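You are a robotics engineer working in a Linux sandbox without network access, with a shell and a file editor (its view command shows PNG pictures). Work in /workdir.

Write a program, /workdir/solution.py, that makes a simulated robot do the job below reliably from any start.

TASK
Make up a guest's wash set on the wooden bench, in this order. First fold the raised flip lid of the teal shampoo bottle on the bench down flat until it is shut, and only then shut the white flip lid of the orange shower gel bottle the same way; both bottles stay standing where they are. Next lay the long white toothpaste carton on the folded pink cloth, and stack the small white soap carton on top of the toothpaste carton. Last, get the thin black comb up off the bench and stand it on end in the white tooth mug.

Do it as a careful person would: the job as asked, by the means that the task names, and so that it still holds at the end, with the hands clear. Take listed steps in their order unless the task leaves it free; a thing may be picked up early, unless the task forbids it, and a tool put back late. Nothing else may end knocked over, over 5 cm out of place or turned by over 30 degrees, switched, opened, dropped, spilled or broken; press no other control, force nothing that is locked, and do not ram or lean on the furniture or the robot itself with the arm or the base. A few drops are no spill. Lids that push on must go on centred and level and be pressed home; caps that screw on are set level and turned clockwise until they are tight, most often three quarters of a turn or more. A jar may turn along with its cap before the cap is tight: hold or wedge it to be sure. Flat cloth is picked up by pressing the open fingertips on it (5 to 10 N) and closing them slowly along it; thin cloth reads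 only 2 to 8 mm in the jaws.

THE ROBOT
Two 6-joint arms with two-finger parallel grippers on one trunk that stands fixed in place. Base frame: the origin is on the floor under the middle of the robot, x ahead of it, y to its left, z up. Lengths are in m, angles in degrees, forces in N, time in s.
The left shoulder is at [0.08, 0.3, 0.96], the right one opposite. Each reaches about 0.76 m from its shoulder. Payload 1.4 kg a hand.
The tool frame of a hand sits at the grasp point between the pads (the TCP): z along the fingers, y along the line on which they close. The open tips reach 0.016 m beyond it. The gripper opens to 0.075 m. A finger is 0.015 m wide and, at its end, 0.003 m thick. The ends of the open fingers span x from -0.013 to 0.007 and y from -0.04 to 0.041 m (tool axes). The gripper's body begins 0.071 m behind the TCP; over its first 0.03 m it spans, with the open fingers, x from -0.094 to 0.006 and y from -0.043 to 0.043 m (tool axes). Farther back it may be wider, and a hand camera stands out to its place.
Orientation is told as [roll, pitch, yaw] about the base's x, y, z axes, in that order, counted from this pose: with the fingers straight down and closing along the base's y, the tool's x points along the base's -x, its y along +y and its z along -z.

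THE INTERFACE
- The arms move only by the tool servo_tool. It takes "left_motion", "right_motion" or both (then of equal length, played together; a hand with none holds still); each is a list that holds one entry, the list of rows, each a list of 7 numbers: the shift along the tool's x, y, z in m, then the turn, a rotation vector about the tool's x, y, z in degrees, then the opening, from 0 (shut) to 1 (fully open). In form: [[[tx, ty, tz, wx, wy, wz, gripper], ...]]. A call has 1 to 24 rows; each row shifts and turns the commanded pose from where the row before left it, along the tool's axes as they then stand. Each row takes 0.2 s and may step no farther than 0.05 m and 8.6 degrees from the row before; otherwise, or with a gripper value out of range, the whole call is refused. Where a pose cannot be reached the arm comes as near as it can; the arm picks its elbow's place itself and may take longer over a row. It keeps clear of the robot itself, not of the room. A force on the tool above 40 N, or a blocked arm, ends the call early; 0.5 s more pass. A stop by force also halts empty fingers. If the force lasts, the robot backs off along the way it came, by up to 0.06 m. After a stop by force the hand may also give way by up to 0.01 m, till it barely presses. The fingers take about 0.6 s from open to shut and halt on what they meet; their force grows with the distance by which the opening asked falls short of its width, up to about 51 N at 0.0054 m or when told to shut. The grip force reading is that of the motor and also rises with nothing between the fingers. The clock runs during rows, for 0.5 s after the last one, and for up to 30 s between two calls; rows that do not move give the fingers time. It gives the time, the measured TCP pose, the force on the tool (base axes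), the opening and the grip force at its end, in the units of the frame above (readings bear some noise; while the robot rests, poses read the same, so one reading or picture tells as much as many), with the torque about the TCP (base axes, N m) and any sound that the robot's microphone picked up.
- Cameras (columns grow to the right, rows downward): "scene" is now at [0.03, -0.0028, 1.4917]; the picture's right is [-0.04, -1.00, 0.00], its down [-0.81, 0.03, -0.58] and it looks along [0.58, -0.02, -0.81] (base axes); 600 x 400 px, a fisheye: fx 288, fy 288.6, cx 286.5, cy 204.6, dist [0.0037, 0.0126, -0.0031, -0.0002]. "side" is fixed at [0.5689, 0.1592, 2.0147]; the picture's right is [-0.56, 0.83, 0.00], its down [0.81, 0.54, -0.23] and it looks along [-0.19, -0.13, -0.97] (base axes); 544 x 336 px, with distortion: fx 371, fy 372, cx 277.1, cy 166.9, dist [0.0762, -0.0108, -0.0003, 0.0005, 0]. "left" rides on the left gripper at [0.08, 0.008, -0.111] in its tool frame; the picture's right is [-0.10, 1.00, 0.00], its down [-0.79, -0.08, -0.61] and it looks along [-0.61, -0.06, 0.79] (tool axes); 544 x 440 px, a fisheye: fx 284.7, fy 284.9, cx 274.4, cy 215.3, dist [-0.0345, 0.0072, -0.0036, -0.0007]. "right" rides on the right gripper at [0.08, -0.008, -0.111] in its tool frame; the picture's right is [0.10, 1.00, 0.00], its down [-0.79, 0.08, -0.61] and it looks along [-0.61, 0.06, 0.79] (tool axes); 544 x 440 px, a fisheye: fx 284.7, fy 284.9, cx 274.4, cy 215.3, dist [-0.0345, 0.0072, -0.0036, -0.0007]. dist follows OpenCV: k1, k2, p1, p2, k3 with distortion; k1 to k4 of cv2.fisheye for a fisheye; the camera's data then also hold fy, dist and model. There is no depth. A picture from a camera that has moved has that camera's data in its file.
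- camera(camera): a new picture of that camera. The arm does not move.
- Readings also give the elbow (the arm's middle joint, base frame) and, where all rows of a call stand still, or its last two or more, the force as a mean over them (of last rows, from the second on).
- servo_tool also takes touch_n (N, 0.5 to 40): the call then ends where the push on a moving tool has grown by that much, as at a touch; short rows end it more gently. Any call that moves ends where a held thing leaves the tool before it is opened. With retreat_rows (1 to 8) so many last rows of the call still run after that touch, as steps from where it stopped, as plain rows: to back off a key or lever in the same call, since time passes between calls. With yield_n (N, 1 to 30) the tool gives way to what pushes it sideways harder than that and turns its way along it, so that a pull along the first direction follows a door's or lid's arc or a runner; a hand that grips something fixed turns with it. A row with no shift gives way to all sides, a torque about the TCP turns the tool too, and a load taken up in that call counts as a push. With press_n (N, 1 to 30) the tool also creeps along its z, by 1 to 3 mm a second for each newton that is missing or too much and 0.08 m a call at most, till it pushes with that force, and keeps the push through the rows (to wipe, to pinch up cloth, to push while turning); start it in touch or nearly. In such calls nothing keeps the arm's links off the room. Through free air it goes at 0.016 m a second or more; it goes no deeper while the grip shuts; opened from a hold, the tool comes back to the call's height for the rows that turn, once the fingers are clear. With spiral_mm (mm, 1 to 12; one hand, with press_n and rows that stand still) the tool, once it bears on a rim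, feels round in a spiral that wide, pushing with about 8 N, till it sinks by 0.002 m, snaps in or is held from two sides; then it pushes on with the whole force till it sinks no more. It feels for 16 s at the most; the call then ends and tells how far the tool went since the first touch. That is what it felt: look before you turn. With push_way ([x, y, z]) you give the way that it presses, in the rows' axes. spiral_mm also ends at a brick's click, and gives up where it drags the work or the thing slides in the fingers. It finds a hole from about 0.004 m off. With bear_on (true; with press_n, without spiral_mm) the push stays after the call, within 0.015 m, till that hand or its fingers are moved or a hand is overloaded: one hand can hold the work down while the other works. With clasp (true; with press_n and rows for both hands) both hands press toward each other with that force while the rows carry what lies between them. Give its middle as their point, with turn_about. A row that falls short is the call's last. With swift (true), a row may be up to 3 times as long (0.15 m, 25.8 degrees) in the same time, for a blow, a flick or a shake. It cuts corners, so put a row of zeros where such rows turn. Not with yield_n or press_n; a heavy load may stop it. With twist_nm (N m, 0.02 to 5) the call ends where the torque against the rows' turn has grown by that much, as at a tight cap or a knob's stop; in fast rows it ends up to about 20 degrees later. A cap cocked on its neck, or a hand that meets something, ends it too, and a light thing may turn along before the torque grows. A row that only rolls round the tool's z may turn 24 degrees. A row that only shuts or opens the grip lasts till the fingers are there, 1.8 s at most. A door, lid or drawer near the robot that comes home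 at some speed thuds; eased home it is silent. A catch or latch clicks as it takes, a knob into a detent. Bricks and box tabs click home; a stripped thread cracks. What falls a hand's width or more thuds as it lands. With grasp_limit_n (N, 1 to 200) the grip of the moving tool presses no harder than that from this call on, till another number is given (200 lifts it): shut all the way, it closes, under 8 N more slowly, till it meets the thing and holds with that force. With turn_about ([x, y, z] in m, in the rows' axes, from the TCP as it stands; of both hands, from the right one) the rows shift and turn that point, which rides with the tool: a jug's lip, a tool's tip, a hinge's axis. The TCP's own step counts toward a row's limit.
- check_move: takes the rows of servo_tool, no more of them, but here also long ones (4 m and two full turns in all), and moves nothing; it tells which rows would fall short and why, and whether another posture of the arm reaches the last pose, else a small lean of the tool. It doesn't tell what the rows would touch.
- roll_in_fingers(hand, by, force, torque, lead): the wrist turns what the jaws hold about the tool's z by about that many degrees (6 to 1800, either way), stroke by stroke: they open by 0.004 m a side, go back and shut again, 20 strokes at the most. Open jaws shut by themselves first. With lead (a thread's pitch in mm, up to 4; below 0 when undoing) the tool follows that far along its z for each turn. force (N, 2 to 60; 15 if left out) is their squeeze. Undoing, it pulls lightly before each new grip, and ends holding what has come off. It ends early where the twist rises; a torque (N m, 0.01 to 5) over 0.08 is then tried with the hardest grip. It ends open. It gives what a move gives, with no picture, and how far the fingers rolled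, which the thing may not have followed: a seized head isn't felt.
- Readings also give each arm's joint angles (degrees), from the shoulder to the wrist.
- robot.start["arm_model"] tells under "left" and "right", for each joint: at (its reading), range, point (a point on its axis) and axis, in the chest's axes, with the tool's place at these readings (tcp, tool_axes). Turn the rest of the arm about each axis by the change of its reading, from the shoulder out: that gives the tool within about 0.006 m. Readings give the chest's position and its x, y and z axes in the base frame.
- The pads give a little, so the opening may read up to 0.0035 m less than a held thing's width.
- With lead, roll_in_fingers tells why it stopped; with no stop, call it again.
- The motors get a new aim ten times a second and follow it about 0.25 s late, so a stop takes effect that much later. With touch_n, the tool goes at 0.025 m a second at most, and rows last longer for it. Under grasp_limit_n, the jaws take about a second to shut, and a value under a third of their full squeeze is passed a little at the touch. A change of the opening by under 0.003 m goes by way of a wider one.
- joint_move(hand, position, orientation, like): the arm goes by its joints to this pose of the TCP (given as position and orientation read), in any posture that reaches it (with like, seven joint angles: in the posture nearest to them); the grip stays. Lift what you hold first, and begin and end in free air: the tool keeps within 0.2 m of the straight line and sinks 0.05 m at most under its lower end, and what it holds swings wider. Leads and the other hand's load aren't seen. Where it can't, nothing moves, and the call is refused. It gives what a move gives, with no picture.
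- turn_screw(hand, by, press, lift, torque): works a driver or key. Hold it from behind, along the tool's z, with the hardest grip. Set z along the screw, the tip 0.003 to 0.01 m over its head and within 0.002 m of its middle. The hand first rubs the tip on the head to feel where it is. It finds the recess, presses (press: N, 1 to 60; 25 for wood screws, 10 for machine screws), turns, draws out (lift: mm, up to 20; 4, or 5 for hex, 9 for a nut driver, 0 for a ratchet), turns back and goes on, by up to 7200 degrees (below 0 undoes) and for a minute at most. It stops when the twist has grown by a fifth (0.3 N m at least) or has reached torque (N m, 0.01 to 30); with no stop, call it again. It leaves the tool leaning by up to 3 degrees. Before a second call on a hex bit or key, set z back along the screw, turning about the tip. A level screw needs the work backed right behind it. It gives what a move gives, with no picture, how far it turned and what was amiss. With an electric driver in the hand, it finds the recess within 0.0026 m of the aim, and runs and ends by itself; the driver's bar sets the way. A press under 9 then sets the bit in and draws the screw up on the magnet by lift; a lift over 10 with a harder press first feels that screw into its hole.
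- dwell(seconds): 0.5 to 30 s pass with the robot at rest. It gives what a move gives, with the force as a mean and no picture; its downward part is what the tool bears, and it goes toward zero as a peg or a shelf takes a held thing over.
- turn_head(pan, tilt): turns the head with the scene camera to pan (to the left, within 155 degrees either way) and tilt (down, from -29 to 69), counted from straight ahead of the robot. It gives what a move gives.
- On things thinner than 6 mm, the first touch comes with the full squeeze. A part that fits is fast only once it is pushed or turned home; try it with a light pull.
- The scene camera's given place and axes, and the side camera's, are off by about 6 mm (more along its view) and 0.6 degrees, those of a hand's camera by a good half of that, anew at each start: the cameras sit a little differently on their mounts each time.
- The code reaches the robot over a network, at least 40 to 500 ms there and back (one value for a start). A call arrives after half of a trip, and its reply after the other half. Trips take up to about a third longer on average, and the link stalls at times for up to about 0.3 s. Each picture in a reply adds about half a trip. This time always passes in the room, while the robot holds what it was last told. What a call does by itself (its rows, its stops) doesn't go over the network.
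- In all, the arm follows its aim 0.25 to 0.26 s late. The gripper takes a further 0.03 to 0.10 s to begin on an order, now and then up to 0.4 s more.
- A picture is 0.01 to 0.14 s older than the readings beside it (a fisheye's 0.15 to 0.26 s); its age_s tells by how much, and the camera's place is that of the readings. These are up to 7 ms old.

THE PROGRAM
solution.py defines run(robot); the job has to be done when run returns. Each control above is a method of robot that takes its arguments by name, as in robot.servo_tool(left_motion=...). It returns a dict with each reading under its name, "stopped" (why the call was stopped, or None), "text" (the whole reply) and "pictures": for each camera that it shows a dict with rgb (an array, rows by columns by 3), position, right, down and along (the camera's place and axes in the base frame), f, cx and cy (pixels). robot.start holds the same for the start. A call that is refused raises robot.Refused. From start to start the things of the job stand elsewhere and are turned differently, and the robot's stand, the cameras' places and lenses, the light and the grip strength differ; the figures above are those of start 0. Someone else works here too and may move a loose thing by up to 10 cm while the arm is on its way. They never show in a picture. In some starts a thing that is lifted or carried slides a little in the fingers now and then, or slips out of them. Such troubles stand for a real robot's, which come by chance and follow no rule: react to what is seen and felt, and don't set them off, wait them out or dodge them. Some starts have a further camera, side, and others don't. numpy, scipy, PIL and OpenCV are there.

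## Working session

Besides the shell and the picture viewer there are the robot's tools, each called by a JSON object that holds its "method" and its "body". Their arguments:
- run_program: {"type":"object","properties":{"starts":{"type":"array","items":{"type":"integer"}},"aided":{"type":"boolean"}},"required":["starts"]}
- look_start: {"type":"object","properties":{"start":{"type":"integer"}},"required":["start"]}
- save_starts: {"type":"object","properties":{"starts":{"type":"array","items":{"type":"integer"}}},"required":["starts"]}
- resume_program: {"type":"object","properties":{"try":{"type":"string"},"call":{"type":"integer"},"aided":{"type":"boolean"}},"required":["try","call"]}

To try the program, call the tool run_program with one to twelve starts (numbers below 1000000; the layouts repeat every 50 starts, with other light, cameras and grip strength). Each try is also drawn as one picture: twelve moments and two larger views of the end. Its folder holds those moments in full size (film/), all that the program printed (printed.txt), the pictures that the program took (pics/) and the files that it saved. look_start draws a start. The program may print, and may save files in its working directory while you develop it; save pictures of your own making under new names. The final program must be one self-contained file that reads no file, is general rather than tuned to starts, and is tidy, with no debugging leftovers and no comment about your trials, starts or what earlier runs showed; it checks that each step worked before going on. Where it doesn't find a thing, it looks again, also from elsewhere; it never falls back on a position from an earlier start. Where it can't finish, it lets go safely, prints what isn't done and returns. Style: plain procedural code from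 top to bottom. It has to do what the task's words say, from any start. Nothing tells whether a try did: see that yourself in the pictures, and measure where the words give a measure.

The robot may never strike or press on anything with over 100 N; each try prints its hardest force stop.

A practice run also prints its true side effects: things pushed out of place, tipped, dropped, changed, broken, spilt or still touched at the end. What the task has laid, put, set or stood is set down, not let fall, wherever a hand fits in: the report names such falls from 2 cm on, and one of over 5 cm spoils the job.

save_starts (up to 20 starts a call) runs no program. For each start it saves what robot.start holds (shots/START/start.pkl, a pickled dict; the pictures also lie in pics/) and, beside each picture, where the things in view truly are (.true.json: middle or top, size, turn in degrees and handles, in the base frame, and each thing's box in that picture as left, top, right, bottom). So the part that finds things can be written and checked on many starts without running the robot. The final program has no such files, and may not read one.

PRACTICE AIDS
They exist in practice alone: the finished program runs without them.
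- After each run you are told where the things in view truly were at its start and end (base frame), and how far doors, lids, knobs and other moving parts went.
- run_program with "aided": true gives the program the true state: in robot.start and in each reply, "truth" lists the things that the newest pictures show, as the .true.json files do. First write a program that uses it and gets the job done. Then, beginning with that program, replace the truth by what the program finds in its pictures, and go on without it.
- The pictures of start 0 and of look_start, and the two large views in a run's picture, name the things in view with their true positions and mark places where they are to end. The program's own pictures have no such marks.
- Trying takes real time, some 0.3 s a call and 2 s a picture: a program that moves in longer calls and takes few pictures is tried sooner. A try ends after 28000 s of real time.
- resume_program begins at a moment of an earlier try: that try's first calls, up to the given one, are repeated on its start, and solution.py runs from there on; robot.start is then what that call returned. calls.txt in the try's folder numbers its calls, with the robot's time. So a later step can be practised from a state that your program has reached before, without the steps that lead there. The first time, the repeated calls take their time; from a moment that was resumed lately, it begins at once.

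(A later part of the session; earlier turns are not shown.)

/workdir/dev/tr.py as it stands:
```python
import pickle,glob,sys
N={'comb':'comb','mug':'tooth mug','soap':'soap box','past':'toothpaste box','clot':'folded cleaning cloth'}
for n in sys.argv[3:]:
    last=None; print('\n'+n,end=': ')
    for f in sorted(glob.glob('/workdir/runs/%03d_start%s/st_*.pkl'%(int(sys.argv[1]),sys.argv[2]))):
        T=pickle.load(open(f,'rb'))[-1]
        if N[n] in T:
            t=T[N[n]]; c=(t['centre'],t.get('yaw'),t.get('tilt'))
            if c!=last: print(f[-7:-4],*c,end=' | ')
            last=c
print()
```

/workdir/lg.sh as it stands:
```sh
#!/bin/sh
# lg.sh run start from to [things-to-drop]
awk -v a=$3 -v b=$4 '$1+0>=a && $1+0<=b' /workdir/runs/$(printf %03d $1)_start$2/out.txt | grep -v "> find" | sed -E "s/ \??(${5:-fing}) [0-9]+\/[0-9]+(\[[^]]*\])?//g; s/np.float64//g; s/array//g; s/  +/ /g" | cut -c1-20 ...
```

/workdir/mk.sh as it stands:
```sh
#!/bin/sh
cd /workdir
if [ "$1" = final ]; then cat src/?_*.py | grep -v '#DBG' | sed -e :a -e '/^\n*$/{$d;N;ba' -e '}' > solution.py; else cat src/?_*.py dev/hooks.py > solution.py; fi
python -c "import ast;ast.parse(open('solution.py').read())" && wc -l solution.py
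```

{"method": "run_program", "body": {"starts": [90,91,92,93,94,95,96,97,98,99], "aided": true}}

```text
start 90: the program ran to its end; ended at 346 s after 179 calls; force stops 0; side effects: none; picture: runs/035_start90/film.png
truly, at the start (base frame, m): shampoo bottle flip lid middle [0.478, -0.1, 1.064], turned to 110.0 degrees (shut 0.0, open 150.0); shower gel bottle flip lid middle [0.48, 0.02, 1.044], turned to 110.0 degrees (shut 0.0, open 150.0); toothpaste box middle [0.652, 0.393, 0.869], turned 15.0 degrees; folded cleaning cloth middle [0.55, 0.22, 0.86], turned 90.0 degrees; soap box middle [0.415, 0.2, 0.867], turned 90.0 degrees; comb middle [0.434, -0.04, 0.852], turned 100.0 degrees; tooth mug middle [0.562, -0.217, 0.9], turned -127.0 degrees; shampoo bottle middle [0.51, -0.1, 0.947], turned 90.0 degrees; shower gel bottle middle [0.51, 0.02, 0.938], turned 90.0 degrees; sponge middle [0.72, -0.34, 0.866]; soap pump head middle [0.71, -0.11, 0.864], slid to -0.0 (shut 0.0, open 0.012); cleaning cupboard drawer middle [0.681, 0.49, 0.729], slid to 0.0 (shut 0.0, open 0.575); top drawer chest drawer middle [0.681, -0.51, 0.728], slid to 0.0 (shut 0.0, open 0.575); soap bottle middle [0.72, 0.08, 0.906], turned -90.0 degrees; basin plug middle [0.71, -0.54, 0.863], turned 90.0 degrees; soap pump middle [0.742, -0.041, 0.866], turned -30.0 degrees
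truly, at the end (base frame, m): shampoo bottle flip lid middle [0.51, -0.1, 1.05], turned to -0.0 degrees (shut 0.0, open 150.0); shower gel bottle flip lid middle [0.51, 0.02, 1.03], turned to -0.0 degrees (shut 0.0, open 150.0); toothpaste box middle [0.549, 0.222, 0.889], turned -40.0 degrees; folded cleaning cloth middle [0.55, 0.22, 0.86], turned 90.0 degrees; soap box middle [0.55, 0.224, 0.925], turned 141.0 degrees; comb middle [0.579, -0.21, 0.941], turned 21.0 degrees; tooth mug middle [0.562, -0.217, 0.9], turned -127.0 degrees
truly, parts that move: shampoo bottle flip lid turns from 0 (shut) to 150 (open) degrees: 110 at the start, -0 to 110 on the way, -0 at the end; shower gel bottle flip lid turns from 0 (shut) to 150 (open) degrees: 110 at the start, -0 to 110 on the way, -0 at the end; soap pump head slides from 0 (shut) to 12 (open) mm: -0 at the start, -0 to -0 on the way, -0 at the end; cleaning cupboard drawer slides from 0 (shut) to 575 (open) mm: 0 at the start, 0 to 0 on the way, 0 at the end; top drawer chest drawer slides from 0 (shut) to 575 (open) mm: 0 at the start, 0 to 0 on the way, 0 at the end; pump sleeve turns from 0 (shut) to 360 (open) degrees: -0 at the start, -0 to -0 on the way, -0 at the end; left soap cupboard door turns from 0 (shut) to 108 (open) degrees: 0 at the start, 0 to 0 on the way, 0 at the end; right soap cupboard door turns from 0 (shut) to 108 (open) degrees: 0 at the start, 0 to 0 on the way, 0 at the end
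Trouble at 91 stopped in row 9 (left hand): the held thing left the tool; the commanded pose is now the measured one
The wash set is made up.

start 91: the program ran to its end; ended at 354 s after 162 calls; force stops 0; side effects: none; picture: runs/035_start91/film.png
truly, at the start (base frame, m): shampoo bottle flip lid middle [0.478, -0.1, 1.064], turned to 110.0 degrees (shut 0.0, open 150.0); shower gel bottle flip lid middle [0.48, 0.02, 1.044], turned to 110.0 degrees (shut 0.0, open 150.0); toothpaste box middle [0.488, 0.495, 0.869], turned -142.0 degrees; folded cleaning cloth middle [0.598, 0.229, 0.86], turned 105.0 degrees; soap box middle [0.415, 0.2, 0.867], turned 90.0 degrees; comb middle [0.431, -0.051, 0.852], turned -104.0 degrees; tooth mug middle [0.626, -0.123, 0.9], turned 149.0 degrees; shampoo bottle middle [0.51, -0.1, 0.947], turned 90.0 degrees; shower gel bottle middle [0.51, 0.02, 0.938], turned 90.0 degrees; sponge middle [0.72, -0.34, 0.866]; soap pump head middle [0.71, -0.11, 0.864], slid to -0.0 (shut 0.0, open 0.012); cleaning cupboard drawer middle [0.681, 0.49, 0.729], slid to 0.0 (shut 0.0, open 0.575); top drawer chest drawer middle [0.681, -0.51, 0.728], slid to 0.0 (shut 0.0, open 0.575); soap bottle middle [0.72, 0.08, 0.906], turned -90.0 degrees; basin plug middle [0.71, -0.54, 0.863], turned 90.0 degrees; soap pump middle [0.742, -0.041, 0.866], turned -30.0 degrees
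truly, at the end (base frame, m): shampoo bottle flip lid middle [0.51, -0.1, 1.05], turned to -0.0 degrees (shut 0.0, open 150.0); shower gel bottle flip lid middle [0.51, 0.02, 1.03], turned to -0.0 degrees (shut 0.0, open 150.0); toothpaste box middle [0.598, 0.23, 0.889], turned 165.0 degrees; folded cleaning cloth middle [0.598, 0.229, 0.86], turned 105.0 degrees; soap box middle [0.598, 0.231, 0.925], turned 165.0 degrees; comb middle [0.616, -0.139, 0.941], turned -123.0 degrees; tooth mug middle [0.626, -0.123, 0.9], turned 150.0 degrees
truly, parts that move: shampoo bottle flip lid turns from 0 (shut) to 150 (open) degrees: 110 at the start, -0 to 110 on the way, -0 at the end; shower gel bottle flip lid turns from 0 (shut) to 150 (open) degrees: 110 at the start, -0 to 110 on the way, -0 at the end; soap pump head slides from 0 (shut) to 12 (open) mm: -0 at the start, -0 to -0 on the way, -0 at the end; cleaning cupboard drawer slides from 0 (shut) to 575 (open) mm: 0 at the start, 0 to 0 on the way, 0 at the end; top drawer chest drawer slides from 0 (shut) to 575 (open) mm: 0 at the start, 0 to 0 on the way, 0 at the end; pump sleeve turns from 0 (shut) to 360 (open) degrees: -0 at the start, -0 to -0 on the way, -0 at the end; left soap cupboard door turns from 0 (shut) to 108 (open) degrees: 0 at the start, 0 to 0 on the way, 0 at the end; right soap cupboard door turns from 0 (shut) to 108 (open) degrees: 0 at the start, 0 to 0 on the way, 0 at the end
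Trouble at 63 stopped in row 10 (left hand): the held thing left the tool; the commanded pose is now the measured one
The wash set is made up.

start 92: the program ran to its end; ended at 413 s after 207 calls; force stops 0; side effects: none; picture: runs/035_start92/film.png
truly, at the start (base frame, m): shampoo bottle flip lid middle [0.478, -0.15, 1.064], turned to 110.0 degrees (shut 0.0, open 150.0); shower gel bottle flip lid middle [0.48, -0.03, 1.044], turned to 110.0 degrees (shut 0.0, open 150.0); toothpaste box middle [0.604, 0.373, 0.869], turned 169.0 degrees; folded cleaning cloth middle [0.575, 0.17, 0.86], turned 4.0 degrees; soap box middle [0.415, 0.15, 0.867], turned 90.0 degrees; comb middle [0.425, -0.106, 0.852], turned -81.0 degrees; tooth mug middle [0.568, -0.346, 0.9], turned -103.0 degrees; shampoo bottle middle [0.51, -0.15, 0.947], turned 90.0 degrees; shower gel bottle middle [0.51, -0.03, 0.938], turned 90.0 degrees; sponge middle [0.72, -0.39, 0.866]; soap pump head middle [0.71, -0.16, 0.864], slid to -0.0 (shut 0.0, open 0.012); cleaning cupboard drawer middle [0.681, 0.44, 0.729], slid to 0.0 (shut 0.0, open 0.575); soap pump middle [0.742, -0.091, 0.866], turned -30.0 degrees; top drawer chest drawer middle [0.681, -0.56, 0.728], slid to 0.0 (shut 0.0, open 0.575); soap refill bottle middle [0.81, 0.31, 0.951], turned -100.0 degrees; soap bottle middle [0.72, 0.03, 0.906], turned -90.0 degrees
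truly, at the end (base frame, m): shampoo bottle flip lid middle [0.51, -0.15, 1.05], turned to -0.0 degrees (shut 0.0, open 150.0); shower gel bottle flip lid middle [0.51, -0.03, 1.03], turned to -0.0 degrees (shut 0.0, open 150.0); toothpaste box middle [0.575, 0.171, 0.889], turned 156.0 degrees; folded cleaning cloth middle [0.575, 0.17, 0.86], turned 4.0 degrees; soap box middle [0.575, 0.173, 0.925], turned 156.0 degrees; comb middle [0.553, -0.349, 0.941], turned -175.0 degrees; tooth mug middle [0.571, -0.347, 0.9], turned -101.0 degrees
truly, parts that move: shampoo bottle flip lid turns from 0 (shut) to 150 (open) degrees: 110 at the start, -0 to 110 on the way, -0 at the end; shower gel bottle flip lid turns from 0 (shut) to 150 (open) degrees: 110 at the start, -0 to 110 on the way, -0 at the end; soap pump head slides from 0 (shut) to 12 (open) mm: -0 at the start, -0 to -0 on the way, -0 at the end; cleaning cupboard drawer slides from 0 (shut) to 575 (open) mm: 0 at the start, 0 to 0 on the way, 0 at the end; top drawer chest drawer slides from 0 (shut) to 575 (open) mm: 0 at the start, 0 to 0 on the way, 0 at the end; right soap cupboard door turns from 0 (shut) to 108 (open) degrees: 0 at the start, 0 to 0 on the way, 0 at the end; left soap cupboard door turns from 0 (shut) to 108 (open) degrees: 0 at the start, 0 to 0 on the way, 0 at the end
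Trouble at 118 the comb isn't where it was
Trouble at 139 stopped in row 2 (left hand): the held thing left the tool; the commanded pose is now the measured one
The wash set is made up.

start 93: the program ran to its end; ended at 346 s after 170 calls; force stops 0; side effects: none; picture: runs/035_start93/film.png
truly, at the start (base frame, m): shampoo bottle flip lid middle [0.478, -0.15, 1.064], turned to 110.0 degrees (shut 0.0, open 150.0); shower gel bottle flip lid middle [0.48, -0.03, 1.044], turned to 110.0 degrees (shut 0.0, open 150.0); toothpaste box middle [0.462, 0.333, 0.869], turned 171.0 degrees; folded cleaning cloth middle [0.6, 0.176, 0.86], turned -87.0 degrees; soap box middle [0.415, 0.15, 0.867], turned 90.0 degrees; comb middle [0.415, -0.203, 0.852], turned 88.0 degrees; tooth mug middle [0.528, -0.37, 0.9], turned -134.0 degrees; shampoo bottle middle [0.51, -0.15, 0.947], turned 90.0 degrees; shower gel bottle middle [0.51, -0.03, 0.938], turned 90.0 degrees; sponge middle [0.72, -0.39, 0.866]; soap pump head middle [0.71, -0.16, 0.864], slid to -0.0 (shut 0.0, open 0.012); soap pump middle [0.742, -0.091, 0.866], turned -30.0 degrees; top drawer chest drawer middle [0.681, -0.56, 0.728], slid to 0.0 (shut 0.0, open 0.575); basin plug middle [0.71, -0.59, 0.863], turned 90.0 degrees; cleaning cupboard drawer middle [0.681, 0.44, 0.729], slid to 0.0 (shut 0.0, open 0.575); right soap cupboard door middle [0.437, -0.184, 0.461], turned to 0.0 degrees (shut 0.0, open 108.0)
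truly, at the end (base frame, m): shampoo bottle flip lid middle [0.51, -0.15, 1.05], turned to -0.0 degrees (shut 0.0, open 150.0); shower gel bottle flip lid middle [0.51, -0.03, 1.03], turned to -0.0 degrees (shut 0.0, open 150.0); toothpaste box middle [0.601, 0.175, 0.889], turned 164.0 degrees; folded cleaning cloth middle [0.6, 0.176, 0.86], turned -86.0 degrees; soap box middle [0.603, 0.174, 0.925], turned 163.0 degrees; comb middle [0.512, -0.38, 0.941], turned 32.0 degrees; tooth mug middle [0.528, -0.37, 0.9], turned -134.0 degrees
truly, parts that move: shampoo bottle flip lid turns from 0 (shut) to 150 (open) degrees: 110 at the start, -0 to 110 on the way, -0 at the end; shower gel bottle flip lid turns from 0 (shut) to 150 (open) degrees: 110 at the start, -0 to 110 on the way, -0 at the end; soap pump head slides from 0 (shut) to 12 (open) mm: -0 at the start, -0 to -0 on the way, -0 at the end; top drawer chest drawer slides from 0 (shut) to 575 (open) mm: 0 at the start, 0 to 0 on the way, 0 at the end; cleaning cupboard drawer slides from 0 (shut) to 575 (open) mm: 0 at the start, 0 to 0 on the way, 0 at the end; right soap cupboard door turns from 0 (shut) to 108 (open) degrees: 0 at the start, 0 to 0 on the way, 0 at the end; left soap cupboard door turns from 0 (shut) to 108 (open) degrees: 0 at the start, 0 to 0 on the way, 0 at the end; pump sleeve turns from 0 (shut) to 360 (open) degrees: 0 at the start, 0 to 0 on the way, 0 at the end
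Trouble at 54 the toothpaste carton isn't where it was
Trouble at 71 stopped in row 7 (left hand): the held thing left the tool; the commanded pose is now the measured one
The wash set is made up.

start 94: the program ran to its end; ended at 351 s after 152 calls; force stops 0; side effects: none; picture: runs/035_start94/film.png
truly, at the start (base frame, m): shampoo bottle flip lid middle [0.478, -0.15, 1.064], turned to 110.0 degrees (shut 0.0, open 150.0); shower gel bottle flip lid middle [0.48, -0.03, 1.044], turned to 110.0 degrees (shut 0.0, open 150.0); toothpaste box middle [0.597, 0.387, 0.869], turned 3.0 degrees; folded cleaning cloth middle [0.603, 0.223, 0.86], turned 140.0 degrees; soap box middle [0.415, 0.15, 0.867], turned 90.0 degrees; comb middle [0.42, -0.07, 0.852], turned 90.0 degrees; tooth mug middle [0.618, -0.188, 0.9], turned 107.0 degrees; shampoo bottle middle [0.51, -0.15, 0.947], turned 90.0 degrees; shower gel bottle middle [0.51, -0.03, 0.938], turned 90.0 degrees; sponge middle [0.72, -0.39, 0.866]; soap pump head middle [0.71, -0.16, 0.864], slid to -0.0 (shut 0.0, open 0.012); cleaning cupboard drawer middle [0.681, 0.44, 0.729], slid to 0.0 (shut 0.0, open 0.575); soap pump middle [0.742, -0.091, 0.866], turned -30.0 degrees; top drawer chest drawer middle [0.681, -0.56, 0.728], slid to 0.0 (shut 0.0, open 0.575); soap refill bottle middle [0.81, 0.31, 0.951], turned -100.0 degrees; soap bottle middle [0.72, 0.03, 0.906], turned -90.0 degrees
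truly, at the end (base frame, m): shampoo bottle flip lid middle [0.51, -0.15, 1.05], turned to -0.0 degrees (shut 0.0, open 150.0); shower gel bottle flip lid middle [0.51, -0.03, 1.03], turned to -0.0 degrees (shut 0.0, open 150.0); toothpaste box middle [0.599, 0.222, 0.889], turned -1.0 degrees; folded cleaning cloth middle [0.603, 0.223, 0.86], turned 140.0 degrees; soap box middle [0.599, 0.223, 0.925], turned 179.0 degrees; comb middle [0.604, -0.201, 0.941], turned 42.0 degrees; tooth mug middle [0.618, -0.188, 0.9], turned 107.0 degrees
truly, parts that move: shampoo bottle flip lid turns from 0 (shut) to 150 (open) degrees: 110 at the start, -0 to 110 on the way, -0 at the end; shower gel bottle flip lid turns from 0 (shut) to 150 (open) degrees: 110 at the start, -0 to 110 on the way, -0 at the end; soap pump head slides from 0 (shut) to 12 (open) mm: -0 at the start, -0 to -0 on the way, -0 at the end; cleaning cupboard drawer slides from 0 (shut) to 575 (open) mm: 0 at the start, 0 to 0 on the way, 0 at the end; top drawer chest drawer slides from 0 (shut) to 575 (open) mm: 0 at the start, 0 to 0 on the way, 0 at the end; right soap cupboard door turns from 0 (shut) to 108 (open) degrees: 0 at the start, 0 to 0 on the way, 0 at the end; pump sleeve turns from 0 (shut) to 360 (open) degrees: -0 at the start, -0 to -0 on the way, -0 at the end; left soap cupboard door turns from 0 (shut) to 108 (open) degrees: 0 at the start, 0 to 0 on the way, 0 at the end
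The wash set is made up.

start 95: the program ran to its end; ended at 361 s after 200 calls; force stops 0; side effects: none; picture: runs/035_start95/film.png
truly, at the start (base frame, m): shampoo bottle flip lid middle [0.478, -0.1, 1.064], turned to 110.0 degrees (shut 0.0, open 150.0); shower gel bottle flip lid middle [0.48, 0.02, 1.044], turned to 110.0 degrees (shut 0.0, open 150.0); toothpaste box middle [0.641, 0.432, 0.869], turned -10.0 degrees; folded cleaning cloth middle [0.613, 0.233, 0.86], turned 64.0 degrees; soap box middle [0.415, 0.2, 0.867], turned 90.0 degrees; comb middle [0.439, -0.01, 0.852], turned 81.0 degrees; tooth mug middle [0.575, -0.266, 0.9], turned -160.0 degrees; shampoo bottle middle [0.51, -0.1, 0.947], turned 90.0 degrees; shower gel bottle middle [0.51, 0.02, 0.938], turned 90.0 degrees; sponge middle [0.72, -0.34, 0.866]; soap pump head middle [0.71, -0.11, 0.864], slid to -0.0 (shut 0.0, open 0.012); cleaning cupboard drawer middle [0.681, 0.49, 0.729], slid to 0.0 (shut 0.0, open 0.575); top drawer chest drawer middle [0.681, -0.51, 0.728], slid to 0.0 (shut 0.0, open 0.575); soap bottle middle [0.72, 0.08, 0.906], turned -90.0 degrees; basin plug middle [0.71, -0.54, 0.863], turned 90.0 degrees; soap pump middle [0.742, -0.041, 0.866], turned -30.0 degrees
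truly, at the end (base frame, m): shampoo bottle flip lid middle [0.51, -0.1, 1.05], turned to -0.0 degrees (shut 0.0, open 150.0); shower gel bottle flip lid middle [0.51, 0.02, 1.03], turned to -0.0 degrees (shut 0.0, open 150.0); toothpaste box middle [0.612, 0.232, 0.889], turned 3.0 degrees; folded cleaning cloth middle [0.613, 0.233, 0.86], turned 64.0 degrees; soap box middle [0.616, 0.234, 0.925], turned -177.0 degrees; comb middle [0.56, -0.263, 0.941], turned 157.0 degrees; tooth mug middle [0.577, -0.27, 0.9], turned -156.0 degrees
truly, parts that move: shampoo bottle flip lid turns from 0 (shut) to 150 (open) degrees: 110 at the start, -0 to 110 on the way, -0 at the end; shower gel bottle flip lid turns from 0 (shut) to 150 (open) degrees: 110 at the start, -0 to 110 on the way, -0 at the end; soap pump head slides from 0 (shut) to 12 (open) mm: -0 at the start, -0 to -0 on the way, -0 at the end; cleaning cupboard drawer slides from 0 (shut) to 575 (open) mm: 0 at the start, 0 to 0 on the way, 0 at the end; top drawer chest drawer slides from 0 (shut) to 575 (open) mm: 0 at the start, 0 to 0 on the way, 0 at the end; pump sleeve turns from 0 (shut) to 360 (open) degrees: -0 at the start, -0 to -0 on the way, -0 at the end; left soap cupboard door turns from 0 (shut) to 108 (open) degrees: 0 at the start, 0 to 0 on the way, 0 at the end
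Trouble at 148 the comb caught on the mug
The wash set is made up.

start 96: the program ran to its end; ended at 248 s after 136 calls; force stops 0; side effects: none; picture: runs/035_start96/film.png
truly, at the start (base frame, m): shampoo bottle flip lid middle [0.478, -0.25, 1.064], turned to 110.0 degrees (shut 0.0, open 150.0); shower gel bottle flip lid middle [0.48, -0.13, 1.044], turned to 110.0 degrees (shut 0.0, open 150.0); toothpaste box middle [0.482, 0.306, 0.869], turned 151.0 degrees; folded cleaning cloth middle [0.602, 0.087, 0.86], turned 83.0 degrees; soap box middle [0.423, 0.019, 0.867], turned -152.0 degrees; comb middle [0.432, -0.16, 0.852], turned 80.0 degrees; tooth mug middle [0.514, -0.393, 0.9], turned -108.0 degrees; shampoo bottle middle [0.51, -0.25, 0.947], turned 90.0 degrees; shower gel bottle middle [0.51, -0.13, 0.938], turned 90.0 degrees; soap pump head middle [0.71, -0.26, 0.864], slid to -0.0 (shut 0.0, open 0.012); cleaning cupboard drawer middle [0.681, 0.34, 0.729], slid to 0.0 (shut 0.0, open 0.575); soap pump middle [0.742, -0.191, 0.866], turned -30.0 degrees; right soap cupboard door middle [0.437, -0.284, 0.461], turned to 0.0 degrees (shut 0.0, open 108.0)
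truly, at the end (base frame, m): shampoo bottle flip lid middle [0.51, -0.25, 1.05], turned to -0.0 degrees (shut 0.0, open 150.0); shower gel bottle flip lid middle [0.51, -0.13, 1.03], turned to -0.0 degrees (shut 0.0, open 150.0); toothpaste box middle [0.606, 0.086, 0.889], turned 153.0 degrees; folded cleaning cloth middle [0.602, 0.087, 0.86], turned 83.0 degrees; soap box middle [0.612, 0.084, 0.925], turned 151.0 degrees; comb middle [0.495, -0.394, 0.941], turned 4.0 degrees; tooth mug middle [0.514, -0.393, 0.9], turned -108.0 degrees
truly, parts that move: shampoo bottle flip lid turns from 0 (shut) to 150 (open) degrees: 110 at the start, -0 to 110 on the way, -0 at the end; shower gel bottle flip lid turns from 0 (shut) to 150 (open) degrees: 110 at the start, -0 to 110 on the way, -0 at the end; soap pump head slides from 0 (shut) to 12 (open) mm: -0 at the start, -0 to -0 on the way, -0 at the end; cleaning cupboard drawer slides from 0 (shut) to 575 (open) mm: 0 at the start, 0 to 0 on the way, 0 at the end; right soap cupboard door turns from 0 (shut) to 108 (open) degrees: 0 at the start, 0 to 0 on the way, 0 at the end; left soap cupboard door turns from 0 (shut) to 108 (open) degrees: 0 at the start, 0 to 0 on the way, 0 at the end; pump sleeve turns from 0 (shut) to 360 (open) degrees: 0 at the start, 0 to 0 on the way, 0 at the end
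The wash set is made up.

start 97: the program ran to its end; ended at 287 s after 163 calls; force stops 0; side effects: none; picture: runs/035_start97/film.png
truly, at the start (base frame, m): shampoo bottle flip lid middle [0.578, -0.15, 1.064], turned to 110.0 degrees (shut 0.0, open 150.0); shower gel bottle flip lid middle [0.58, -0.03, 1.044], turned to 110.0 degrees (shut 0.0, open 150.0); toothpaste box middle [0.747, 0.325, 0.869], turned 11.0 degrees; folded cleaning cloth middle [0.67, 0.123, 0.86], turned 86.0 degrees; soap box middle [0.515, 0.15, 0.867], turned 90.0 degrees; comb middle [0.509, -0.195, 0.852], turned 89.0 degrees; tooth mug middle [0.632, -0.368, 0.9], turned -7.0 degrees; shampoo bottle middle [0.61, -0.15, 0.947], turned 90.0 degrees; shower gel bottle middle [0.61, -0.03, 0.938], turned 90.0 degrees; sponge middle [0.82, -0.39, 0.866]; soap pump head middle [0.81, -0.16, 0.864], slid to -0.0 (shut 0.0, open 0.012); cleaning cupboard drawer middle [0.781, 0.44, 0.729], slid to 0.0 (shut 0.0, open 0.575)
truly, at the end (base frame, m): shampoo bottle flip lid middle [0.61, -0.15, 1.05], turned to -0.0 degrees (shut 0.0, open 150.0); shower gel bottle flip lid middle [0.61, -0.03, 1.03], turned to -0.0 degrees (shut 0.0, open 150.0); toothpaste box middle [0.672, 0.125, 0.889], turned -45.0 degrees; folded cleaning cloth middle [0.67, 0.123, 0.86], turned 86.0 degrees; soap box middle [0.675, 0.124, 0.925], turned 155.0 degrees; comb middle [0.63, -0.367, 0.946], turned 28.0 degrees; tooth mug middle [0.632, -0.368, 0.9], turned -7.0 degrees; hand towel middle [-0.198, 0.782, 1.02], its own corners [[-0.342, 0.766, 0.868], [-0.057, 0.769, 0.871], [-0.061, 0.801, 0.898], [-0.338, 0.792, 0.9]], 7% lying open
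truly, parts that move: shampoo bottle flip lid turns from 0 (shut) to 150 (open) degrees: 110 at the start, -0 to 110 on the way, -0 at the end; shower gel bottle flip lid turns from 0 (shut) to 150 (open) degrees: 110 at the start, -0 to 110 on the way, -0 at the end; soap pump head slides from 0 (shut) to 12 (open) mm: -0 at the start, -0 to -0 on the way, -0 at the end; cleaning cupboard drawer slides from 0 (shut) to 575 (open) mm: 0 at the start, 0 to 0 on the way, 0 at the end; left soap cupboard door turns from 0 (shut) to 108 (open) degrees: 0 at the start, 0 to 0 on the way, 0 at the end; right soap cupboard door turns from 0 (shut) to 108 (open) degrees: 0 at the start, 0 to 0 on the way, 0 at the end; top drawer chest drawer slides from 0 (shut) to 575 (open) mm: 0 at the start, 0 to 0 on the way, 0 at the end
Trouble at 59 the fingers came down on something
The wash set is made up.

start 98: the program ran to its end; ended at 311 s after 146 calls; force stops 0; side effects: none; picture: runs/035_start98/film.png
truly, at the start (base frame, m): shampoo bottle flip lid middle [0.478, -0.2, 1.064], turned to 110.0 degrees (shut 0.0, open 150.0); shower gel bottle flip lid middle [0.48, -0.08, 1.044], turned to 110.0 degrees (shut 0.0, open 150.0); toothpaste box middle [0.599, 0.317, 0.869], turned -25.0 degrees; folded cleaning cloth middle [0.55, 0.12, 0.86], turned 90.0 degrees; soap box middle [0.415, 0.1, 0.867], turned 90.0 degrees; comb middle [0.42, -0.197, 0.852], turned 76.0 degrees; tooth mug middle [0.575, -0.361, 0.9], turned 87.0 degrees; shampoo bottle middle [0.51, -0.2, 0.947], turned 90.0 degrees; shower gel bottle middle [0.51, -0.08, 0.938], turned 90.0 degrees; soap pump head middle [0.71, -0.21, 0.864], slid to -0.0 (shut 0.0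, open 0.012); cleaning cupboard drawer middle [0.681, 0.39, 0.729], slid to 0.0 (shut 0.0, open 0.575); sponge middle [0.72, -0.44, 0.866]; soap pump middle [0.742, -0.141, 0.866], turned -30.0 degrees; soap refill bottle middle [0.81, 0.26, 0.951], turned -100.0 degrees; soap bottle middle [0.72, -0.02, 0.906], turned -90.0 degrees; right soap cupboard door middle [0.437, -0.234, 0.461], turned to 0.0 degrees (shut 0.0, open 108.0)
truly, at the end (base frame, m): shampoo bottle flip lid middle [0.51, -0.2, 1.05], turned to -0.0 degrees (shut 0.0, open 150.0); shower gel bottle flip lid middle [0.51, -0.08, 1.03], turned to -0.0 degrees (shut 0.0, open 150.0); toothpaste box middle [0.548, 0.121, 0.889], turned -40.0 degrees; folded cleaning cloth middle [0.55, 0.12, 0.86], turned 90.0 degrees; soap box middle [0.552, 0.122, 0.925], turned 140.0 degrees; comb middle [0.594, -0.361, 0.941], turned -180.0 degrees; tooth mug middle [0.575, -0.361, 0.9], turned 88.0 degrees
truly, parts that move: shampoo bottle flip lid turns from 0 (shut) to 150 (open) degrees: 110 at the start, -0 to 110 on the way, -0 at the end; shower gel bottle flip lid turns from 0 (shut) to 150 (open) degrees: 110 at the start, -0 to 110 on the way, -0 at the end; soap pump head slides from 0 (shut) to 12 (open) mm: -0 at the start, -0 to -0 on the way, -0 at the end; cleaning cupboard drawer slides from 0 (shut) to 575 (open) mm: 0 at the start, 0 to 0 on the way, 0 at the end; right soap cupboard door turns from 0 (shut) to 108 (open) degrees: 0 at the start, 0 to 0 on the way, 0 at the end; top drawer chest drawer slides from 0 (shut) to 575 (open) mm: 0 at the start, 0 to 0 on the way, 0 at the end; left soap cupboard door turns from 0 (shut) to 108 (open) degrees: 0 at the start, 0 to 0 on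 the way, 0 at the end
The wash set is made up.

start 99: the program ran to its end; ended at 274 s after 144 calls; force stops 0; side effects: none; picture: runs/035_start99/film.png
truly, at the start (base frame, m): shampoo bottle flip lid middle [0.428, -0.2, 1.064], turned to 110.0 degrees (shut 0.0, open 150.0); shower gel bottle flip lid middle [0.43, -0.08, 1.044], turned to 110.0 degrees (shut 0.0, open 150.0); toothpaste box middle [0.453, 0.361, 0.869], turned -71.0 degrees; folded cleaning cloth middle [0.521, 0.13, 0.86], turned -175.0 degrees; soap box middle [0.365, 0.1, 0.867], turned 90.0 degrees; comb middle [0.35, -0.208, 0.852], turned 96.0 degrees; tooth mug middle [0.484, -0.388, 0.9], turned 50.0 degrees; shampoo bottle middle [0.46, -0.2, 0.947], turned 90.0 degrees; shower gel bottle middle [0.46, -0.08, 0.938], turned 90.0 degrees; cleaning cupboard drawer middle [0.631, 0.39, 0.729], slid to 0.0 (shut 0.0, open 0.575); soap pump head middle [0.66, -0.21, 0.864], slid to -0.0 (shut 0.0, open 0.012); soap refill bottle middle [0.76, 0.26, 0.951], turned -100.0 degrees; sponge middle [0.67, -0.44, 0.866]; soap pump middle [0.692, -0.141, 0.866], turned -30.0 degrees; face cloth middle [0.733, 0.507, 0.853], its own corners [[0.866, 0.38, 0.854], [0.861, 0.63, 0.853], [0.609, 0.628, 0.854], [0.614, 0.379, 0.853]], 100% lying open; bottle cap middle [0.76, 0.26, 1.048], turned -100.0 degrees
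truly, at the end (base frame, m): shampoo bottle flip lid middle [0.46, -0.2, 1.05], turned to -0.0 degrees (shut 0.0, open 150.0); shower gel bottle flip lid middle [0.46, -0.08, 1.03], turned to -0.0 degrees (shut 0.0, open 150.0); toothpaste box middle [0.521, 0.129, 0.889], turned -34.0 degrees; folded cleaning cloth middle [0.521, 0.13, 0.86], turned -175.0 degrees; soap box middle [0.521, 0.13, 0.925], turned 147.0 degrees; comb middle [0.471, -0.401, 0.941], turned 43.0 degrees; tooth mug middle [0.484, -0.388, 0.9], turned 50.0 degrees
truly, parts that move: shampoo bottle flip lid turns from 0 (shut) to 150 (open) degrees: 110 at the start, -0 to 110 on the way, -0 at the end; shower gel bottle flip lid turns from 0 (shut) to 150 (open) degrees: 110 at the start, -0 to 110 on the way, -0 at the end; cleaning cupboard drawer slides from 0 (shut) to 575 (open) mm: 0 at the start, 0 to 0 on the way, 0 at the end; soap pump head slides from 0 (shut) to 12 (open) mm: -0 at the start, -0 to -0 on the way, -0 at the end; right soap cupboard door turns from 0 (shut) to 108 (open) degrees: 0 at the start, 0 to 0 on the way, 0 at the end; left soap cupboard door turns from 0 (shut) to 108 (open) degrees: 0 at the start, 0 to 0 on the way, 0 at the end; pump sleeve turns from 0 (shut) to 360 (open) degrees: 0 at the start, 0 to 0 on the way, 0 at the end; top drawer chest drawer slides from 0 (shut) to 575 (open) mm: 0 at the start, 0 to 0 on the way, 0 at the end
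The wash set is made up.
```

```bash
cd /workdir && ./mk.sh final && grep -H "TROUBLE\|# -> False\|# -> None.*xx" runs/034_start*/out.txt | cut -c1-220
```

```text
1579 solution.py
grep: runs/034_start*/out.txt: No such file or directory
```

```bash
cd /workdir && ls runs | tail -14 | tr '\n' ' ' && echo && ./lg.sh 35 97 48 75 'teal|oran|fing|mug|comb|soap' && echo ------- && ./lg.sh 35 95 128 165 'teal|oran|fing|clot|past|soap' && python dev/tr.py 35 97 past | cut -c1-500 && python dev/tr.py 35 95 comb mug | cut -c1-900
```

```text
032_start47 032_start48 032_start49 033_start47 035_start90 035_start91 035_start92 035_start93 035_start94 035_start95 035_start96 035_start97 035_start98 035_start99 
 48 look s f1 clot 37/38[0 2 -0 0d] past 35/36[-1 3 0 1d] 
 48 > pick_up past
 48 = plan_transfer [74.6 32.8] 12: 4.4 left x-45 yaw-0 roll0 lean48 False
 49 = set_fingers l 0.075 -> 0.0750
 49 = free_path ('l', 1, ([ -1., 40., 56., 37., -10., -9.]))
 51 look l f1 clot 46/47[-0 2 -0 0d] past 54/58[-2 3 0 1d] 
 53 = settle (([1.3, 0.4, 0.4]), (0.4))
 54 look l f1 clot 42/44[-1 3 -0 -0d] past 54/58[-3 4 0 1d] 
 57 = settle (([0.8, 0.7, 1.1]), (0.5))
 59 TROUBLE the fingers came down on something ['lay_carton', 'transfer', 'pick_up']
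 59 # g
 59 > clear_hands
 60 = free_path ('l', 1, ([70., 0., 85., 85., 0., 0.]))
 61 # -> None cpu 0
 61 # lay_carton toothpaste carton
 62 look s f1 clot 37/38[-1 3 -0 -0d] past 35/36[-3 4 0 1d] 
 62 > pick_up past
 62 = plan_transfer [74.4 32.9] 12: 4.3 left x-45 yaw-0 roll0 lean48 False
 63 = set_fingers l 0.075 -> 0.0750
 63 = free_path ('l', 1, ([ -1., 39., 57., 36., -10., -9.]))
 65 look l f1 clot 45/46[-2 3 -1 -0d] past 52/54[-3 4 0 1d] 
 66 = settle (([-1. , -1.5, -0.4]), (0.6))
 67 look l f1 clot 41/45[-2 3 -1 -0d] past 54/57[-4 4 0 1d] 
 68 = settle (([-0.4, 0.5, 1. ]), (0.5))
 71 = set_fingers l 0.000 -> 0.0412
 75 = settle (([-2. , 1.8, -2.4]), (0.7))
-------
129 = bear_down (True, ([0.5, 0.1, 0.1]))
130 = set_fingers l 0.052 -> 0.0524
131 = set_fingers l 0.047 -> 0.0474
132 = set_fingers l 0.043 -> 0.0434
133 = set_fingers l 0.037 -> 0.0394
134 = set_fingers l 0.000 -> 0.0391
137 = settle (([ 0.4, 0.3, -1.9]), (0.4))
138 look l f2 comb 63/74[1 -2 1 -0d] 
138 > set_down left comb
138 = free_path ('l', 4, ([-56., 53., 23., 16., -26., -1.]))
141 look s f1 ?mug 9/9[1 -3 0] 
142 look l f1 
145 = settle (([ 0.5, -1.4, -10.5]), (0.4))
148 TROUBLE the comb caught on the mug ['stand_comb', 'transfer', 'set_down']
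148 # g
148 > clear_hands
149 = set_fingers l 0.000 -> 0.0391
149 > set_down left comb
149 = free_path ('l', 5, ([ -12., 24., 86., 68., 16., -102.]))
152 look s f2 mug 36/36[1 -3 0] comb 28/30[1 -2 0 -0d] 
153 look l f2 comb 64/73[2 -3 0 0d] 
154 = settle (([-1. , -0.1, 0.5]), (0.4))
159 = bear_down (True, ([ 1.3, -0.5, 2.1]))
160 = set_fingers l 0.075 -> 0.0750
162 = free_path ('l', 1, ([70., 0., 85., 85., 0., 0.]))
163 # -> None cpu 2
163 # stand_comb comb
164 look s f1 mug 36/36[1 -3 0] comb 37/37[-0 -1 2 -1d] 
164 = plan_transfer [41.9 6. ] 89: 5.5 left x60 yaw-0 roll0 lean-15 False
165 look s f1 mug 36/36[1 -3 0] comb 37/37[-0 -1 1 -1d] 
165 > pick_up comb
165 = plan_transfer [41.9 6. ] 89: 5.5 left x60 yaw-0 roll0 lean-15 False

past: 006 [0.747, 0.325, 0.869] 11.0 0 | 076 [0.744, 0.327, 0.896] 12.0 1 | 078 [0.672, 0.13, 0.913] -45.0 4 | 088 [0.672, 0.125, 0.889] -45.0 0 | 

comb: 006 [0.439, -0.01, 0.852] 81.0 0 | 138 [0.438, -0.012, 0.879] 81.0 1 | 141 [0.541, -0.245, 1.056] 154.0 103 | 152 [0.419, 0.06, 0.889] 90.0 1 | 164 [0.419, 0.061, 0.852] 90.0 0 | 183 [0.419, 0.062, 0.879] 88.0 1 | 186 [0.536, -0.25, 1.057] 153.0 104 | 199 [0.56, -0.263, 0.941] 157.0 112 | 
mug: 006 [0.575, -0.266, 0.9] -160.0 0 | 199 [0.577, -0.27, 0.9] -156.0 0 | 
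```

```bash
cd /workdir && cp -r src src_bak9 && ./mk.sh final && grep -c "dev hooks\|DBG\|truth" solution.py; md5sum solution.py; ls runs | sed 's/.*start//' | sort -nu | tr '\n' ' '; echo; ls shots | sort -n | tr '\n' ' '
```

```text
1579 solution.py
0
ad539109a9d3b05fb1b9510c1516cef2  solution.py
0 1 2 3 4 5 6 7 8 9 10 11 12 13 14 15 16 17 18 19 20 21 22 23 24 25 26 27 28 29 30 31 32 33 34 35 36 37 38 39 40 41 42 43 44 45 46 47 48 49 50 51 52 53 54 55 56 57 58 59 60 61 62 63 64 65 66 67 68 69 70 71 72 73 74 75 76 77 78 79 80 81 82 83 84 85 86 89 90 91 92 93 94 95 96 97 98 99 
0 1 2 3 4 5 6 7 8 9 10 11 12 13 14 15 16 17 18 19 20 21 22 23 24 25 26 27 28 29 30 31 32 33 34 35 36 37 38 39 47 
```

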